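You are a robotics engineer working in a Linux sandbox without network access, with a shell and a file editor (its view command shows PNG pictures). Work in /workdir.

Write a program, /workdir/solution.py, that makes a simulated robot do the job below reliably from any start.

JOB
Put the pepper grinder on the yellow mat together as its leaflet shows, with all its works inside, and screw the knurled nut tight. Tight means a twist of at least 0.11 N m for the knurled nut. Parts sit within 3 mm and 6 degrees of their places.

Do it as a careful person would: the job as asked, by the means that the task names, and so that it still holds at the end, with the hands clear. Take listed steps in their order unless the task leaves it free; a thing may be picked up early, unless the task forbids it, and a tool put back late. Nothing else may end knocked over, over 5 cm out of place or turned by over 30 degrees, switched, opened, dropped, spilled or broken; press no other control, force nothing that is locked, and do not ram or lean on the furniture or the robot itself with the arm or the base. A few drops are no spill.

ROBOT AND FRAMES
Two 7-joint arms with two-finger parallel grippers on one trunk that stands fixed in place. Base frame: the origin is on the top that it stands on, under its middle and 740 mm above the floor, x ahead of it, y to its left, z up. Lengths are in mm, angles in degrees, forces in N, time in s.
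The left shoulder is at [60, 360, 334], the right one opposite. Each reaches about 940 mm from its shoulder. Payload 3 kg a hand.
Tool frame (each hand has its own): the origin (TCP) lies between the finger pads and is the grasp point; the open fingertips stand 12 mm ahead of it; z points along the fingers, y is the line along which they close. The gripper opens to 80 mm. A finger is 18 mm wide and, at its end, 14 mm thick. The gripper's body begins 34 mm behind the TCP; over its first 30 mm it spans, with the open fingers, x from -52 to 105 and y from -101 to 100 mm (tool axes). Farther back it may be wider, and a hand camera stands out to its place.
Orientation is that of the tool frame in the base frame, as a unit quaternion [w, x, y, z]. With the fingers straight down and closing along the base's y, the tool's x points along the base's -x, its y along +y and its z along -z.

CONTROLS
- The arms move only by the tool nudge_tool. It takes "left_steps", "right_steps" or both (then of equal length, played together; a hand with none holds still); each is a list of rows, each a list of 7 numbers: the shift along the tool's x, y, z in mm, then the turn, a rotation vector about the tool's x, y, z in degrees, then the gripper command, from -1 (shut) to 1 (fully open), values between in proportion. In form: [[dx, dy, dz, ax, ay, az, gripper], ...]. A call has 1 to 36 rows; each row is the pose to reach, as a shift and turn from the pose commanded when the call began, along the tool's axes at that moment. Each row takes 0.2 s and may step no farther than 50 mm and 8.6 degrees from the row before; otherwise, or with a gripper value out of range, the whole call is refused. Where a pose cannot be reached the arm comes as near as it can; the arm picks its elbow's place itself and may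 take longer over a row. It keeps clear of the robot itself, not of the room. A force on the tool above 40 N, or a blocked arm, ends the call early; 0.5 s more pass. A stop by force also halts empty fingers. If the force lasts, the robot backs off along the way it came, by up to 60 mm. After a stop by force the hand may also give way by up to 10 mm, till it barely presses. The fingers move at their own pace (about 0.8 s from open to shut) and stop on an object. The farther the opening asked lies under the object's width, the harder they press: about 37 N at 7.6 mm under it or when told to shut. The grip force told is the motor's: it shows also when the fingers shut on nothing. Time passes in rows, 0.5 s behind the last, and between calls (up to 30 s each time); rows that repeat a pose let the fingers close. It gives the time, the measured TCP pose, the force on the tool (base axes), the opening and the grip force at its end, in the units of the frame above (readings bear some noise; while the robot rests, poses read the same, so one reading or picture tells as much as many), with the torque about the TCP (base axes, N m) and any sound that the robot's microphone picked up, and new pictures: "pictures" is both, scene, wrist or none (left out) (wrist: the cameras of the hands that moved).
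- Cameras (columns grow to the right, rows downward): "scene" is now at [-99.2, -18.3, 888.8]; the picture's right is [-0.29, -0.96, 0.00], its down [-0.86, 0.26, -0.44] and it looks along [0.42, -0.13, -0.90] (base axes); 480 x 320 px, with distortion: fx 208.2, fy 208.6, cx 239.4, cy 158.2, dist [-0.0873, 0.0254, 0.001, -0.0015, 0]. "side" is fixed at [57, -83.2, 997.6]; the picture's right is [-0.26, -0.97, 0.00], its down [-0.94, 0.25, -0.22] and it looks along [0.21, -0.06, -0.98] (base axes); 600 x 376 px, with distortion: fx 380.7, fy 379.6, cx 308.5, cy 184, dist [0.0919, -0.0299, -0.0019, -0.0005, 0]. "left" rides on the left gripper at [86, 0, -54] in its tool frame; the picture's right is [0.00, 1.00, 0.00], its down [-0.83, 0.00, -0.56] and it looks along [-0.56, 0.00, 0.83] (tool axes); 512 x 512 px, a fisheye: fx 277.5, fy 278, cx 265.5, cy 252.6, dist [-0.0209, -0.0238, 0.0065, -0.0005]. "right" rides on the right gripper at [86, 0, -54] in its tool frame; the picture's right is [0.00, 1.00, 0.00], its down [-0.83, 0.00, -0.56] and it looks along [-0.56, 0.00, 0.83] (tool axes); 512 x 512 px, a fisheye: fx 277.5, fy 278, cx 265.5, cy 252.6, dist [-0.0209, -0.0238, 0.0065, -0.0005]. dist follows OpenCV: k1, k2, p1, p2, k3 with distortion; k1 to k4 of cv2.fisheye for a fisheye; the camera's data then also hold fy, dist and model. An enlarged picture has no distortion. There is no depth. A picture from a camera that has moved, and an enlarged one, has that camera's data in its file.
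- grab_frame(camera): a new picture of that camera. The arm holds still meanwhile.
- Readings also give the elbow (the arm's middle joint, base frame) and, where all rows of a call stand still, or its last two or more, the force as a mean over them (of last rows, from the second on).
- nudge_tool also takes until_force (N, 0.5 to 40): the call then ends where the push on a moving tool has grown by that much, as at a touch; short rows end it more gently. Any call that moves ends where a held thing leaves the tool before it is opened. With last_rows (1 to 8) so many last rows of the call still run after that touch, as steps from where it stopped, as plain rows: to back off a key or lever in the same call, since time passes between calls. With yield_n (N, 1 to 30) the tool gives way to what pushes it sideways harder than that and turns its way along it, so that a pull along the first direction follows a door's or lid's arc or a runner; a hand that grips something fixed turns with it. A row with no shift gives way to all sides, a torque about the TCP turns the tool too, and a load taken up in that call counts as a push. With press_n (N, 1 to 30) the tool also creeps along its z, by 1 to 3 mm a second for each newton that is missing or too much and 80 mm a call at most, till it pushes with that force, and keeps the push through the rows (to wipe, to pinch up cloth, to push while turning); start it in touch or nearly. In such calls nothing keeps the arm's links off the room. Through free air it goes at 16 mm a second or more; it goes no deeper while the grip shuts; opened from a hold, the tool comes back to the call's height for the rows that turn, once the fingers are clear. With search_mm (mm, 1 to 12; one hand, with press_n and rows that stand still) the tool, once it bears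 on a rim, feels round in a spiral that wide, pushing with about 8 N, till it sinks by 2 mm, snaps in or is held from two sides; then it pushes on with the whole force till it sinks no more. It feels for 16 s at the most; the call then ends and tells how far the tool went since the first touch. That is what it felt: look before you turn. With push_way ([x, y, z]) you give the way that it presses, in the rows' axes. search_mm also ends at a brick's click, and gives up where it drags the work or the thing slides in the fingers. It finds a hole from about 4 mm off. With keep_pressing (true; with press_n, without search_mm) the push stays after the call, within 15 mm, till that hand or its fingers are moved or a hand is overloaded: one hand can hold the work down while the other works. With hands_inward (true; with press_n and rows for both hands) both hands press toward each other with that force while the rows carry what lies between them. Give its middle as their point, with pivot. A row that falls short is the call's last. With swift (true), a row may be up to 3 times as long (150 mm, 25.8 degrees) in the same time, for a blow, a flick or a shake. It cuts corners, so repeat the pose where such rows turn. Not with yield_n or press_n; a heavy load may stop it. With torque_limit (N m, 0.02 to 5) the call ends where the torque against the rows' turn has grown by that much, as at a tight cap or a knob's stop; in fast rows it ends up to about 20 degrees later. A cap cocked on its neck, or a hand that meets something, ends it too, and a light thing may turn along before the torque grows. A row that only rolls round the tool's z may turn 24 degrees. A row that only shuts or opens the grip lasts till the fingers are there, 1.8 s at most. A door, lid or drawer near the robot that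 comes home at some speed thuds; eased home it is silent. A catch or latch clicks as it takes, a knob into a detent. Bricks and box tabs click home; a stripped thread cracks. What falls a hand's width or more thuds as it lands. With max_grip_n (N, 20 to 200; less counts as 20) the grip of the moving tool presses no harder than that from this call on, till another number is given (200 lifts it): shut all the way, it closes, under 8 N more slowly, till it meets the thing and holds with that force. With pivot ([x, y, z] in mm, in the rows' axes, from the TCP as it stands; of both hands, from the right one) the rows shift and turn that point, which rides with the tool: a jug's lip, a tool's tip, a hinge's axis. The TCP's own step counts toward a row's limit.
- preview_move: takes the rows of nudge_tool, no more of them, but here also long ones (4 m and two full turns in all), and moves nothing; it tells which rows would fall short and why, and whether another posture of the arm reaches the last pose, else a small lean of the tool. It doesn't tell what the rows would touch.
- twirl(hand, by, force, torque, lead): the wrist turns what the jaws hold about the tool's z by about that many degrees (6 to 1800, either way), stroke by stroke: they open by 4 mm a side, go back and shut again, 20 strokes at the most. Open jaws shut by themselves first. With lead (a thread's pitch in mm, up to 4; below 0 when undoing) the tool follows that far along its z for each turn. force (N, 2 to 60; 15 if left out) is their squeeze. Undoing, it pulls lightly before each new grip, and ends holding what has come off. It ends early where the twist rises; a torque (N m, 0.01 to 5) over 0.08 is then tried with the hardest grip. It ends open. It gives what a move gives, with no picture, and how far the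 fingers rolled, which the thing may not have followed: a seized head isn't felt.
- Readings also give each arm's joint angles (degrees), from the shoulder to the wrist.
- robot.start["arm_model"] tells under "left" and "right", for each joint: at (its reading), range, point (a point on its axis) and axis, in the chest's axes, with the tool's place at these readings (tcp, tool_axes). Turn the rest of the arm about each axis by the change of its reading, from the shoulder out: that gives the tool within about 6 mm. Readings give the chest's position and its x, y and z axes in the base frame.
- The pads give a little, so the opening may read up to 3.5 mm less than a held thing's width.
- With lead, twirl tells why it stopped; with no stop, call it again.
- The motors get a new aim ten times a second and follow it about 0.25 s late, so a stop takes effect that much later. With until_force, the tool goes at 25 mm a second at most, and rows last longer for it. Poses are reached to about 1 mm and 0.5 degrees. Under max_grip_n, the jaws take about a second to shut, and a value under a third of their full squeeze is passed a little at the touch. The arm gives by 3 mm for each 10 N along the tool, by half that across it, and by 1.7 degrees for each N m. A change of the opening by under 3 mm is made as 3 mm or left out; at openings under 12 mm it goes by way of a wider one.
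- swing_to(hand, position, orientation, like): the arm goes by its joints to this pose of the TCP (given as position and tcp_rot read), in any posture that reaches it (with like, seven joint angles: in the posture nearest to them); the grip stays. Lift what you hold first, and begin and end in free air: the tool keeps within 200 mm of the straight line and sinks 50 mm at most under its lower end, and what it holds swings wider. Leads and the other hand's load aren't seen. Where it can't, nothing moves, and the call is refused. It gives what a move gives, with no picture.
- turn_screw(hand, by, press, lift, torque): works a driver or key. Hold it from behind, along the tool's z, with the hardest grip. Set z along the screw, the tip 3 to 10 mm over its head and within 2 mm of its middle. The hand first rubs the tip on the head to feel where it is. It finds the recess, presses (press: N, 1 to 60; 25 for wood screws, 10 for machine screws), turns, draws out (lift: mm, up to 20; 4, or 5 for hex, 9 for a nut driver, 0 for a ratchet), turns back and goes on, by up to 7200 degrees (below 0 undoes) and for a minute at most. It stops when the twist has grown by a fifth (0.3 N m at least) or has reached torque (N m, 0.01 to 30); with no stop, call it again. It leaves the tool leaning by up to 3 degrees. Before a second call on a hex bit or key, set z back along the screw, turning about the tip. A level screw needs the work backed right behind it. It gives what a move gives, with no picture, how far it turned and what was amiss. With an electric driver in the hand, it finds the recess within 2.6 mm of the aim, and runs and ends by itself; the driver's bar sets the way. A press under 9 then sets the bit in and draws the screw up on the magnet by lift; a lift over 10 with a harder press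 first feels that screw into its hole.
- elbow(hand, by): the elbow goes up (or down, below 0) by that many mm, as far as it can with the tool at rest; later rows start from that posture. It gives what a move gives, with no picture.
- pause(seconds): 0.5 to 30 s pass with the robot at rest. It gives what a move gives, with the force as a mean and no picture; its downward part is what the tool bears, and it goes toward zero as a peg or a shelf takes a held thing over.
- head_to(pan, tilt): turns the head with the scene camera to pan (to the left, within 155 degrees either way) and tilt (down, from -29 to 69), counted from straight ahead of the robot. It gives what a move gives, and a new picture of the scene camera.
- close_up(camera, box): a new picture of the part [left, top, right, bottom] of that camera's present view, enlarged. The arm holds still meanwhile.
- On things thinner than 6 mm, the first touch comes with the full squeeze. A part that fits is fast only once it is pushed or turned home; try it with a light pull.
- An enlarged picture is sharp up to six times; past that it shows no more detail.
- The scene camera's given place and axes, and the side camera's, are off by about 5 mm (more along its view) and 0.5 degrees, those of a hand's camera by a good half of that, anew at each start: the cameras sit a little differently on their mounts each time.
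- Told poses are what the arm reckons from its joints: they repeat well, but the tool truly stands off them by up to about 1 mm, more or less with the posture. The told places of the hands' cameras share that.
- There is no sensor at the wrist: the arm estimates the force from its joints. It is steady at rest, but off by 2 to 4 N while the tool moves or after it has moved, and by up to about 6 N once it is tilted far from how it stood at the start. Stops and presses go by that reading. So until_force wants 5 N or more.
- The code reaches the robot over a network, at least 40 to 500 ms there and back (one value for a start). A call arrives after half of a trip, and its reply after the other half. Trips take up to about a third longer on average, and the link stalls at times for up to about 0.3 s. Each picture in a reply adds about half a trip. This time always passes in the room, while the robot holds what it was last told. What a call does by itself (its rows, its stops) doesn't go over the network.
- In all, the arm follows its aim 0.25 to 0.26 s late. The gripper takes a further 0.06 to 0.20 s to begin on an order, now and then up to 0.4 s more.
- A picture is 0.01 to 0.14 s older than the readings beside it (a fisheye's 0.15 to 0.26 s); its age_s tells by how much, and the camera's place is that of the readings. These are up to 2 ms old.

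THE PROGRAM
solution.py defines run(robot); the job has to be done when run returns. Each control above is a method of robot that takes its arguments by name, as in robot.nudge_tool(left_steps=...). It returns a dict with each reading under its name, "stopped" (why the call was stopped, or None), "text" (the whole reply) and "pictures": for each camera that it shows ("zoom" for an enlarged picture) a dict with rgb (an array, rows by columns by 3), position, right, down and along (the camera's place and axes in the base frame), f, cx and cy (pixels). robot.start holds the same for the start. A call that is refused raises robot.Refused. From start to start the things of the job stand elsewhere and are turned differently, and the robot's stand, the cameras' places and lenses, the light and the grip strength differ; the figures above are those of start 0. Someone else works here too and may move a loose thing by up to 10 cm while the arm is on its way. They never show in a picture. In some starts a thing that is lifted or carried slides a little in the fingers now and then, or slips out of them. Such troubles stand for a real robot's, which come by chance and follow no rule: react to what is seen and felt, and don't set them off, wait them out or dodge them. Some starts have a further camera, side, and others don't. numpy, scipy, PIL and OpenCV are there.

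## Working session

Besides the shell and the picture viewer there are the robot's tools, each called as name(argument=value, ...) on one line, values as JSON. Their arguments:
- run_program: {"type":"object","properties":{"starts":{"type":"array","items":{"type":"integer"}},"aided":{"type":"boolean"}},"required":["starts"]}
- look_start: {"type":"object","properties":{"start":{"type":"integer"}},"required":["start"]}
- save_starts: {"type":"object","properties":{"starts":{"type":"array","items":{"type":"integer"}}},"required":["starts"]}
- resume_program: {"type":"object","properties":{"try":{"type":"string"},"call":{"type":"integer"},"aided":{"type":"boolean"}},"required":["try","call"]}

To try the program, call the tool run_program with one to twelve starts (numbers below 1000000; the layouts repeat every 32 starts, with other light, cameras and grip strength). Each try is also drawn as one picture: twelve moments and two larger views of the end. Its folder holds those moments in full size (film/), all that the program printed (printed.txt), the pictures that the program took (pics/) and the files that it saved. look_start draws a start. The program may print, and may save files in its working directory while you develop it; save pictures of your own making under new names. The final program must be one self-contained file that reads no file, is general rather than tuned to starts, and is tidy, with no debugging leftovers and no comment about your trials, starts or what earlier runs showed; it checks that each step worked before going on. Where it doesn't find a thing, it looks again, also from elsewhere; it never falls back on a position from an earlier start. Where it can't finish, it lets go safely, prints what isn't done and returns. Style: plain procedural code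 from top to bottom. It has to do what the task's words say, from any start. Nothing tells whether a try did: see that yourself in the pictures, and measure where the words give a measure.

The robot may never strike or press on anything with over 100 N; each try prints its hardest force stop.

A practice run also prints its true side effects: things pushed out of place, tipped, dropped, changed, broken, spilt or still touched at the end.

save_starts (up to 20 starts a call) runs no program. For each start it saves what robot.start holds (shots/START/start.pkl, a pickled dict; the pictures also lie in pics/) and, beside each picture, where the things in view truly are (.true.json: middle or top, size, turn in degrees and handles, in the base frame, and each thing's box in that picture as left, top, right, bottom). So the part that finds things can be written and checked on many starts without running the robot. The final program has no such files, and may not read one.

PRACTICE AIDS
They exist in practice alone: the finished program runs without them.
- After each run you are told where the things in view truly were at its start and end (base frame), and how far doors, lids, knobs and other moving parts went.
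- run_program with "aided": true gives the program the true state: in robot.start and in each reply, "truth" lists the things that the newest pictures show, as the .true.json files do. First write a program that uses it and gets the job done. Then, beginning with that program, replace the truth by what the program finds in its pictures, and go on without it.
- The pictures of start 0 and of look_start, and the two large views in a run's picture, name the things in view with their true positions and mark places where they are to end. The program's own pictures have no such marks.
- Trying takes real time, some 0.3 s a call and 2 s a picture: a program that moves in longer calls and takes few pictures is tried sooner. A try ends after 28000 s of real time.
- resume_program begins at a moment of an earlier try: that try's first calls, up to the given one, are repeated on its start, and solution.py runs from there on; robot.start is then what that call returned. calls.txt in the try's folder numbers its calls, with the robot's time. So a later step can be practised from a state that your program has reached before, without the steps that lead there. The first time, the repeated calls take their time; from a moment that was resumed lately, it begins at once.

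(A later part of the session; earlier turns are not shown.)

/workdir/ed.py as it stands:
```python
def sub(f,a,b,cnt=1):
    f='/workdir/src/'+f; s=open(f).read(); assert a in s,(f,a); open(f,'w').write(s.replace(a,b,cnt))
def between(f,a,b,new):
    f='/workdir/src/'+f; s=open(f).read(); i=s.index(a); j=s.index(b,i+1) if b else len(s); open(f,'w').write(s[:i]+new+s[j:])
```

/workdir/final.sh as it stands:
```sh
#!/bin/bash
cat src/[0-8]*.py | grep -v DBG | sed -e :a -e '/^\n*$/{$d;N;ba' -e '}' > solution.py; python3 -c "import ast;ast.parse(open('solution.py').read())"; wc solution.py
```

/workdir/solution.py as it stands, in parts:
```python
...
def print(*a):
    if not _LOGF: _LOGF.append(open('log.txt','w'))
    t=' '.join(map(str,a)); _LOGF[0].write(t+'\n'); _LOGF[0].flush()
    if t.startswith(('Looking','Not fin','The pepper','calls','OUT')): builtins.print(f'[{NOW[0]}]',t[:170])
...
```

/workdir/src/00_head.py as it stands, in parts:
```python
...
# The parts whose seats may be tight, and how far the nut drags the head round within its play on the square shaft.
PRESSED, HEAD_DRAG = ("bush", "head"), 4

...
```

```bash
cd /workdir && cp old/final_v3.py solution.py; for r in 069_start80 069_start71 069_start91; do echo == $r; grep "RELP\|RELL\|DBG net" runs/$r/log.txt | awk '{k=""; for(i=1;i<=NF;i++) if($i=="head"){k=$(i+1); break}; if(k!=p || /net/) {print prev; print; print "--"}; p=k; prev=$0}' | cut -c1-130 | tail -75; done
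```

```text
== 069_start80
  [810] RELP head -1 cone -2 spindle 48 z 143.2 F 18 wind/twists_felt/tighten/screw_nut
  [811] RELP head 0 cone -1 spindle 28 z 143.2 F 20 wind/twists_felt/tighten/screw_nut
--
  [812] RELP head 0 cone -1 spindle 9 z 143.2 F 20 wind/twists_felt/tighten/screw_nut
  [813] RELP head -1 cone -2 spindle -9 z 143.2 F 19 wind/twists_felt/tighten/screw_nut
--
  [813] RELP head -1 cone -2 spindle -9 z 143.2 F 19 wind/twists_felt/tighten/screw_nut
  [814] RELP head 0 cone -1 spindle -29 z 143.4 F 19 wind/twists_felt/tighten/screw_nut
--
  [814] RELP head 0 cone -1 spindle -29 z 143.4 F 19 wind/twists_felt/tighten/screw_nut
  [815] RELP head -1 cone -2 spindle -48 z 143.3 F 18 wind/twists_felt/tighten/screw_nut
--
  [822] RELP head -1 cone -1 spindle -144 z 143.7 F 1 set_jaws/release_nut/tighten/screw_nut
DBG net 0.15223169103499962 9.5
--
DBG net 0.15223169103499962 9.5
  [823] RELP head -1 cone -1 spindle -144 z 145.1 F -0 travel/slide/look_at_nut/look_at_nut
--
  [852] RELP head -1 cone -2 spindle 130 z 141.3 F 0 set_jaws/release_nut/tighten/screw_nut
DBG net None 10.0
--
DBG net None 10.0
  [853] RELP head -1 cone -2 spindle 130 z 145.6 F 0 travel/slide/look_at_nut/look_at_nut
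--
  [882] RELP head -1 cone -2 spindle 0 z 143.3 F 21 wind/twists_felt/tighten/screw_nut
  [883] RELP head -2 cone -2 spindle -19 z 143.3 F 20 wind/twists_felt/tighten/screw_nut
--
  [883] RELP head -2 cone -2 spindle -19 z 143.3 F 20 wind/twists_felt/tighten/screw_nut
  [884] RELP head -1 cone -1 spindle -39 z 143.3 F 20 wind/twists_felt/tighten/screw_nut
--
  [885] RELP head -1 cone -2 spindle -58 z 143.3 F 20 wind/twists_felt/tighten/screw_nut
  [886] RELP head -2 cone -2 spindle -77 z 143.4 F 20 wind/twists_felt/tighten/screw_nut
--
  [886] RELP head -2 cone -2 spindle -77 z 143.4 F 20 wind/twists_felt/tighten/screw_nut
  [887] RELP head -1 cone -1 spindle -97 z 143.4 F 20 wind/twists_felt/tighten/screw_nut
--
  [888] RELP head -1 cone -1 spindle -116 z 143.4 F 20 wind/twists_felt/tighten/screw_nut
  [889] RELP head -2 cone -2 spindle -135 z 143.4 F 20 wind/twists_felt/tighten/screw_nut
--
  [891] RELP head -2 cone -2 spindle -135 z 143.4 F 0 set_jaws/release_nut/tighten/screw_nut
DBG net 0.19999127410423087 9.4
--
DBG net 0.19999127410423087 9.4
  [892] RELP head -2 cone -2 spindle -135 z 144.9 F 0 travel/slide/look_at_nut/look_at_nut
--
  [920] RELP head -2 cone -2 spindle 155 z 141.7 F 1 set_jaws/release_nut/tighten/screw_nut
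DBG net None 9.4
--
DBG net None 9.4
  [921] RELP head -2 cone -2 spindle 155 z 144.8 F 0 travel/slide/look_at_nut/look_at_nut
--
  [942] RELP head -2 cone -2 spindle 155 z 145.0 F -0 set_jaws/grip_nut/tighten/screw_nut
  [943] RELP head -1 cone -1 spindle 155 z 143.8 F 20 travel/slide/grip_nut/tighten
--
  [943] RELP head -1 cone -1 spindle 155 z 143.8 F 20 travel/slide/grip_nut/tighten
  [944] RELP head -2 cone -2 spindle 144 z 143.5 F 18 wind/twists_felt/tighten/screw_nut
--
  [948] RELP head -2 cone -2 spindle 69 z 143.4 F 17 wind/twists_felt/tighten/screw_nut
  [949] RELP head -1 cone -1 spindle 49 z 143.4 F 18 wind/twists_felt/tighten/screw_nut
--
  [949] RELP head -1 cone -1 spindle 49 z 143.4 F 18 wind/twists_felt/tighten/screw_nut
  [950] RELP head -2 cone -1 spindle 30 z 143.4 F 19 wind/twists_felt/tighten/screw_nut
--
  [950] RELP head -2 cone -1 spindle 30 z 143.4 F 19 wind/twists_felt/tighten/screw_nut
  [951] RELP head -1 cone -1 spindle 10 z 143.4 F 18 wind/twists_felt/tighten/screw_nut
--
  [951] RELP head -1 cone -1 spindle 10 z 143.4 F 18 wind/twists_felt/tighten/screw_nut
  [952] RELP head -2 cone -1 spindle -9 z 143.3 F 18 wind/twists_felt/tighten/screw_nut
--
  [959] RELP head -2 cone -2 spindle -106 z 143.5 F 0 set_jaws/release_nut/tighten/screw_nut
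DBG net 0.11305586206831639 8.8
--
DBG net 0.11305586206831639 8.8
  [960] RELP head -2 cone -2 spindle -106 z 145.0 F -0 travel/slide/look_at_nut/look_at_nut
--
== 069_start71
  [283] RELL t 567.7 head -34 spindle 13
  [286] RELP head 0 cone 0 spindle 13 z 170.8 F -1 travel/enter/enter/carry_to_spindle
--
  [294] RELP head 0 cone 0 spindle 13 z 114.5 F -0 travel/slide/thread/put_on
  [295] RELP head 4 cone 0 spindle 13 z 114.5 F -1 wind/thread/put_on/fit_part
--
  [377] RELP head 4 cone 0 spindle 13 z 152.8 F -1 travel/slide/start_nut/put_on
  [378] RELP head 1 cone 0 spindle 14 z 148.4 F 2 travel/slide/start_nut/put_on
--
  [378] RELP head 1 cone 0 spindle 14 z 148.4 F 2 travel/slide/start_nut/put_on
  [379] RELP head 2 cone 1 spindle 13 z 148.3 F 4 travel/slide/start_nut/put_on
--
  [379] RELP head 2 cone 1 spindle 13 z 148.3 F 4 travel/slide/start_nut/put_on
  [380] RELP head 1 cone 0 spindle 11 z 147.5 F 2 wind/start_nut/put_on/fit_part
--
  [388] RELP head 1 cone 0 spindle 11 z 148.8 F 6 travel/slide/grip_nut/screw_nut
  [389] RELP head 2 cone 0 spindle 10 z 147.6 F 6 wind/screw_nut/fit_part/work_on
--
  [390] RELP head 2 cone 0 spindle 10 z 148.1 F 2 travel/slide/release_nut/screw_nut
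  [391] RELP head 1 cone 0 spindle 10 z 147.8 F 1 set_jaws/release_nut/screw_nut/fit_part
--
  [397] RELP head 1 cone 0 spindle 10 z 148.7 F 4 travel/slide/grip_nut/screw_nut
  [398] RELP head 2 cone 1 spindle 8 z 147.8 F 5 wind/screw_nut/fit_part/work_on
--
  [406] RELP head 2 cone 1 spindle 8 z 147.1 F 4 travel/slide/grip_nut/screw_nut
  [407] RELP head 1 cone 0 spindle 6 z 146.2 F 4 wind/screw_nut/fit_part/work_on
--
  [473] RELP head 1 cone 0 spindle -121 z 143.2 F 18 wind/twists_felt/tighten/screw_nut
  [474] RELP head 0 cone 0 spindle -140 z 143.2 F 18 wind/twists_felt/tighten/screw_nut
--
  [487] RELP head 0 cone 0 spindle 7 z 143.1 F -1 set_jaws/release_nut/tighten/screw_nut
DBG net 0.20214659343148514 9.5
--
DBG net 0.20214659343148514 9.5
  [488] RELP head 0 cone 0 spindle 7 z 144.3 F -0 travel/slide/look_at_nut/look_at_nut
--
  [514] RELP head 0 cone 0 spindle -69 z 143.3 F 18 wind/twists_felt/tighten/screw_nut
  [515] RELP head -1 cone 0 spindle -88 z 143.2 F 17 wind/twists_felt/tighten/screw_nut
--
  [515] RELP head -1 cone 0 spindle -88 z 143.2 F 17 wind/twists_felt/tighten/screw_nut
  [516] RELP head 0 cone 0 spindle -108 z 143.2 F 17 wind/twists_felt/tighten/screw_nut
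--
  [516] RELP head 0 cone 0 spindle -108 z 143.2 F 17 wind/twists_felt/tighten/screw_nut
  [517] RELP head -1 cone 0 spindle -127 z 143.4 F 18 wind/twists_felt/tighten/screw_nut
--
  [517] RELP head -1 cone 0 spindle -127 z 143.4 F 18 wind/twists_felt/tighten/screw_nut
  [518] RELP head 0 cone 0 spindle -147 z 143.2 F 18 wind/twists_felt/tighten/screw_nut
--
  [518] RELP head 0 cone 0 spindle -147 z 143.2 F 18 wind/twists_felt/tighten/screw_nut
  [519] RELP head -1 cone 0 spindle -166 z 143.2 F 18 wind/twists_felt/tighten/screw_nut
--
  [522] RELP head -1 cone 0 spindle 135 z 143.3 F 19 wind/twists_felt/tighten/screw_nut
  [523] RELP head 0 cone 1 spindle 115 z 143.3 F 19 wind/twists_felt/tighten/screw_nut
--
  [523] RELP head 0 cone 1 spindle 115 z 143.3 F 19 wind/twists_felt/tighten/screw_nut
  [524] RELP head -1 cone 0 spindle 96 z 143.3 F 18 wind/twists_felt/tighten/screw_nut
--
  [526] RELP head -1 cone 0 spindle 96 z 143.2 F 0 set_jaws/release_nut/tighten/screw_nut
DBG net 0.19055232743123357 9.5
--
DBG net 0.19055232743123357 9.5
  [527] RELP head -1 cone 0 spindle 96 z 144.3 F 0 travel/slide/look_at_nut/look_at_nut
--
  [562] RELP head -1 cone 1 spindle -154 z 143.2 F 20 wind/twists_felt/tighten/screw_nut
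  [563] RELP head -2 cone 0 spindle -173 z 143.2 F 21 wind/twists_felt/tighten/screw_nut
--
  [563] RELP head -2 cone 0 spindle -173 z 143.2 F 21 wind/twists_felt/tighten/screw_nut
  [564] RELP head -1 cone 1 spindle -174 z 143.3 F 0 travel/slide/release_nut/tighten
--
  [565] RELP head -1 cone 1 spindle -174 z 143.2 F 1 set_jaws/release_nut/tighten/screw_nut
DBG net 0.16095766597463573 9.5
--
DBG net 0.16095766597463573 9.5
  [566] RELP head -1 cone 1 spindle -174 z 144.3 F -0 travel/slide/look_at_nut/look_at_nut
--
== 069_start91

  [262] RELP head 37 cone 3 spindle 179 z 215.4 F -1 travel/leave/enter/enter
--
  [306] RELL t 573.6 head 37 spindle 179
  [309] RELP head -3 cone 3 spindle 179 z 169.2 F 2 travel/enter/enter/carry_to_spindle
--
  [314] RELL t 582.9 head -3 spindle 179
  [315] RELP head -2 cone 3 spindle 179 z 167.2 F 0 travel/slide/line_up/thread
--
  [317] RELP head -2 cone 3 spindle 179 z 112.7 F 2 travel/slide/thread/put_on
  [318] RELP head 2 cone 3 spindle 179 z 112.7 F 1 wind/thread/put_on/fit_part
--
  [381] RELP head 2 cone 3 spindle 179 z 152.6 F -1 travel/slide/start_nut/put_on
  [382] RELP head 0 cone 3 spindle 179 z 148.0 F 1 travel/slide/start_nut/put_on
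--
  [478] RELP head 0 cone 3 spindle -29 z 142.8 F 17 wind/twists_felt/tighten/screw_nut
  [479] RELP head -1 cone 2 spindle -47 z 142.8 F 16 wind/twists_felt/tighten/screw_nut
--
  [490] RELP head -1 cone 2 spindle 140 z 142.8 F -0 set_jaws/release_nut/tighten/screw_nut
DBG net 0.14242039240406998 9.5
--
DBG net 0.14242039240406998 9.5
  [491] RELP head -1 cone 2 spindle 140 z 145.5 F -0 travel/slide/look_at_nut/look_at_nut
--
  [517] RELP head -1 cone 3 spindle 70 z 142.9 F 18 wind/twists_felt/tighten/screw_nut
  [518] RELP head -2 cone 2 spindle 52 z 142.9 F 18 wind/twists_felt/tighten/screw_nut
--
  [518] RELP head -2 cone 2 spindle 52 z 142.9 F 18 wind/twists_felt/tighten/screw_nut
  [519] RELP head -1 cone 3 spindle 32 z 142.9 F 20 wind/twists_felt/tighten/screw_nut
--
  [520] RELP head -1 cone 3 spindle 13 z 142.9 F 18 wind/twists_felt/tighten/screw_nut
  [521] RELP head -2 cone 2 spindle -6 z 142.9 F 18 wind/twists_felt/tighten/screw_nut
--
  [521] RELP head -2 cone 2 spindle -6 z 142.9 F 18 wind/twists_felt/tighten/screw_nut
  [522] RELP head -1 cone 2 spindle -25 z 142.9 F 17 wind/twists_felt/tighten/screw_nut
--
  [522] RELP head -1 cone 2 spindle -25 z 142.9 F 17 wind/twists_felt/tighten/screw_nut
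  [523] RELP head -2 cone 2 spindle -44 z 143.0 F 17 wind/twists_felt/tighten/screw_nut
--
  [523] RELP head -2 cone 2 spindle -44 z 143.0 F 17 wind/twists_felt/tighten/screw_nut
  [524] RELP head -1 cone 3 spindle -64 z 142.9 F 18 wind/twists_felt/tighten/screw_nut
--
  [526] RELP head -1 cone 2 spindle -102 z 142.9 F 18 wind/twists_felt/tighten/screw_nut
  [527] RELP head -2 cone 2 spindle -121 z 142.9 F 17 wind/twists_felt/tighten/screw_nut
--
  [527] RELP head -2 cone 2 spindle -121 z 142.9 F 17 wind/twists_felt/tighten/screw_nut
  [528] RELP head -1 cone 3 spindle -122 z 142.9 F 1 travel/slide/release_nut/tighten
--
  [529] RELP head -1 cone 3 spindle -122 z 143.2 F 1 set_jaws/release_nut/tighten/screw_nut
DBG net 0.17986305474489167 10.0
--
DBG net 0.17986305474489167 10.0
  [530] RELP head -1 cone 3 spindle -122 z 145.2 F -1 travel/slide/look_at_nut/look_at_nut
--
  [551] RELP head -1 cone 3 spindle -122 z 144.6 F -1 set_jaws/grip_nut/tighten/screw_nut
  [552] RELP head -2 cone 2 spindle -121 z 143.7 F 22 travel/slide/grip_nut/tighten
--
  [554] RELP head -2 cone 2 spindle -158 z 142.7 F 20 wind/twists_felt/tighten/screw_nut
  [555] RELP head -1 cone 3 spindle -177 z 142.7 F 19 wind/twists_felt/tighten/screw_nut
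--
  [555] RELP head -1 cone 3 spindle -177 z 142.7 F 19 wind/twists_felt/tighten/screw_nut
  [556] RELP head -2 cone 3 spindle 164 z 142.7 F 20 wind/twists_felt/tighten/screw_nut
--
  [560] RELP head -2 cone 3 spindle 89 z 142.8 F 20 wind/twists_felt/tighten/screw_nut
  [561] RELP head -1 cone 3 spindle 70 z 142.8 F 18 wind/twists_felt/tighten/screw_nut
--
  [561] RELP head -1 cone 3 spindle 70 z 142.8 F 18 wind/twists_felt/tighten/screw_nut
  [562] RELP head -2 cone 2 spindle 51 z 142.9 F 19 wind/twists_felt/tighten/screw_nut
--
  [568] RELP head -2 cone 2 spindle -26 z 143.3 F -1 set_jaws/release_nut/tighten/screw_nut
DBG net 0.16521354895221868 10.0
--
DBG net 0.16521354895221868 10.0
  [569] RELP head -2 cone 2 spindle -26 z 144.9 F -1 travel/slide/look_at_nut/look_at_nut
--
```

View /workdir/runs/068_start86/film.png

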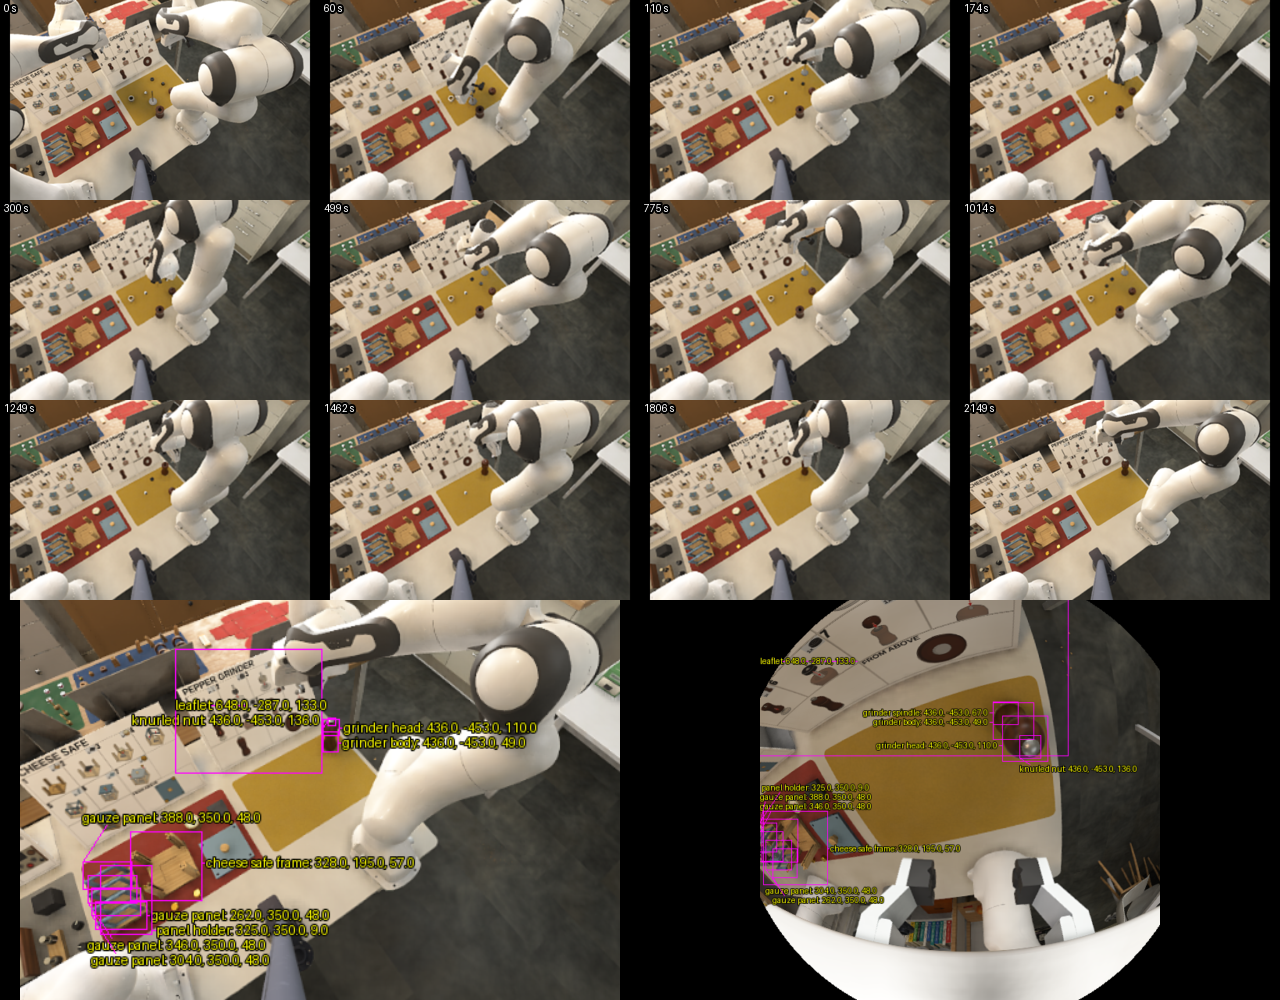

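```bash
cd /workdir && ls runs/068_start86/pics | grep "right.png" | tr '\n' ' '; grep -n "leaflet" src/[0-8]*.py | cut -c1-220
```

```text
000_right.png 008_right.png 012_right.png 026_right.png 123_right.png 136_right.png 200_right.png 213_right.png 284_right.png 297_right.png 368_right.png 380_right.png 439_right.png 451_right.png 777_right.png 790_right.png 842_right.png 854_right.png src/10_kin.py:159:def gap_to_leaflet(job, points):
src/10_kin.py:160:    """Distance of points from the leaflet, a sheet that leans back from its foot behind the mat."""
src/10_kin.py:161:    ahead = (np.polyval(job.leaflet, points[..., 1]) + 0.5 * points[..., 2] - points[..., 0]) * 0.89
src/10_kin.py:166:    """Least gap that a hand and its load keep from the things about, the leaflet and (counted more lightly) the table.
src/10_kin.py:168:    The fingers may graze the leaflet.
src/10_kin.py:171:    gap = min(gap_to_leaflet(job, corners[:, :4]).min() + 8, gap_to_leaflet(job, corners[:, 4:]).min(),
src/10_kin.py:184:    return min(gap_to_leaflet(job, way.forearm).min(), way.forearm[:, 2].min() - 10, nearest) - 65
src/20_move.py:18:    job = SimpleNamespace(robot=robot, arms={}, places={}, done=["spindle"], mat=None, leaflet=[np.inf], looks=0,
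src/20_move.py:116:        free = (places[:, 2] > min(arm.position[2], position[2]) - 15) & (gap_to_leaflet(job, places) > 60)
src/40_find.py:55:    """Sees the mat's outline from close by; the leaflet stands just behind it."""
src/40_find.py:59:    job.leaflet = [job.mat[:, 0].max() + 15]
src/45_survey.py:44:def find_leaflet(job, plans):
src/45_survey.py:45:    """Notes the leaflet's foot, the first long straight edge behind the mat, as x by y."""
src/45_survey.py:54:        job.leaflet = [slope[first].mean(), x[first].mean() - slope[first].mean() * middle - 3]
src/45_survey.py:149:    """A part can't be where another is, nor on the leaflet, whose drawings look much like it.
src/45_survey.py:156:    return apart and gap_to_leaflet(job, middle) > -8 and (seen.merit > PLAIN or not beside)
src/45_survey.py:207:        find_leaflet(job, plans)
src/50_hand.py:183:    """How good places on the table are for a part: over 0 well on the mat, in easy reach and clear of the leaflet."""
src/50_hand.py:186:    return np.min([inside - 28, reach - (345 if name in ("spindle", "nut") else 300), 660 - reach, gap_to_leaflet(job, spots) - 50], axis=0)
src/54_room.py:13:        if not stays_on or np.linalg.norm(swept - others, axis=2).min() < 7 or gap_to_leaflet(job, swept).min() < -4:
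```

```bash
cd /workdir && python3 - <<'E'
from ed import sub
sub('00_head.py','PRESSED, HEAD_DRAG = ("bush", "head"), 4','PRESSED, HEAD_DRAG = ("bush", "head"), 5')
E
./final.sh; cp solution.py old/final_v4.py; diff old/final_v3.py solution.py
python3 - <<'E'
import ast,re,builtins
src=open('/workdir/solution.py').read(); t=ast.parse(src)
defs=[n.name for n in t.body if isinstance(n,(ast.FunctionDef,ast.ClassDef))]
for n in t.body:
    if isinstance(n,ast.Assign):
        defs+=[x.id for tg in n.targets for x in ast.walk(tg) if isinstance(x,ast.Name)]
    if isinstance(n,(ast.Import,ast.ImportFrom)): defs+=[a.asname or a.name for a in n.names]
used={x.id for x in ast.walk(t) if isinstance(x,ast.Name) and isinstance(x.ctx,ast.Load)}
print('unused',[d for d in defs if d not in used])
stored={x.id for x in ast.walk(t) if isinstance(x,ast.Name) and isinstance(x.ctx,ast.Store)}|{a.arg for x in ast.walk(t) if isinstance(x,ast.arguments) for a in x.args+x.kwonlyargs+[y for y in (x.vararg,x.kwarg) if y]}|{x.name for x in ast.walk(t) if isinstance(x,(ast.FunctionDef,ast.ExceptHandler))}
print('undefined',[u for u in used if u not in defs and u not in stored and not hasattr(builtins,u)])
for f in t.body:
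    if isinstance(f,ast.FunctionDef):
        s={x.id for x in ast.walk(f) if isinstance(x,ast.Name) and isinstance(x.ctx,ast.Store)}|{a.arg for a in f.args.args}
        l={x.id for x in ast.walk(f) if isinstance(x,ast.Name) and isinstance(x.ctx,ast.Load)}
        if s-l-{'_'}: print(f.name,s-l-{'_'})
print(max(map(len,src.split('\n'))), re.findall(r'.*(?:open\(|pickle|truth|TODO|trial|start \d).*',src))
print([l.strip() for l in src.split('\n') if 'print(' in l])
E
```

```text
 1726 11519 88583 solution.py
52c52
< PRESSED, HEAD_DRAG = ("bush", "head"), 4
---
> PRESSED, HEAD_DRAG = ("bush", "head"), 5
unused ['run']
undefined []
140 []
['print(f"Looking round again: {trouble}.")', 'print(f"While clearing away: {trouble}.")', 'print("The pepper grinder is put together and its nut is tight.")', 'print(f"Not finished: {reason}. Not fitted: {\', \'.join(name for name in SHAPES if name not in job.done)}.")']
```

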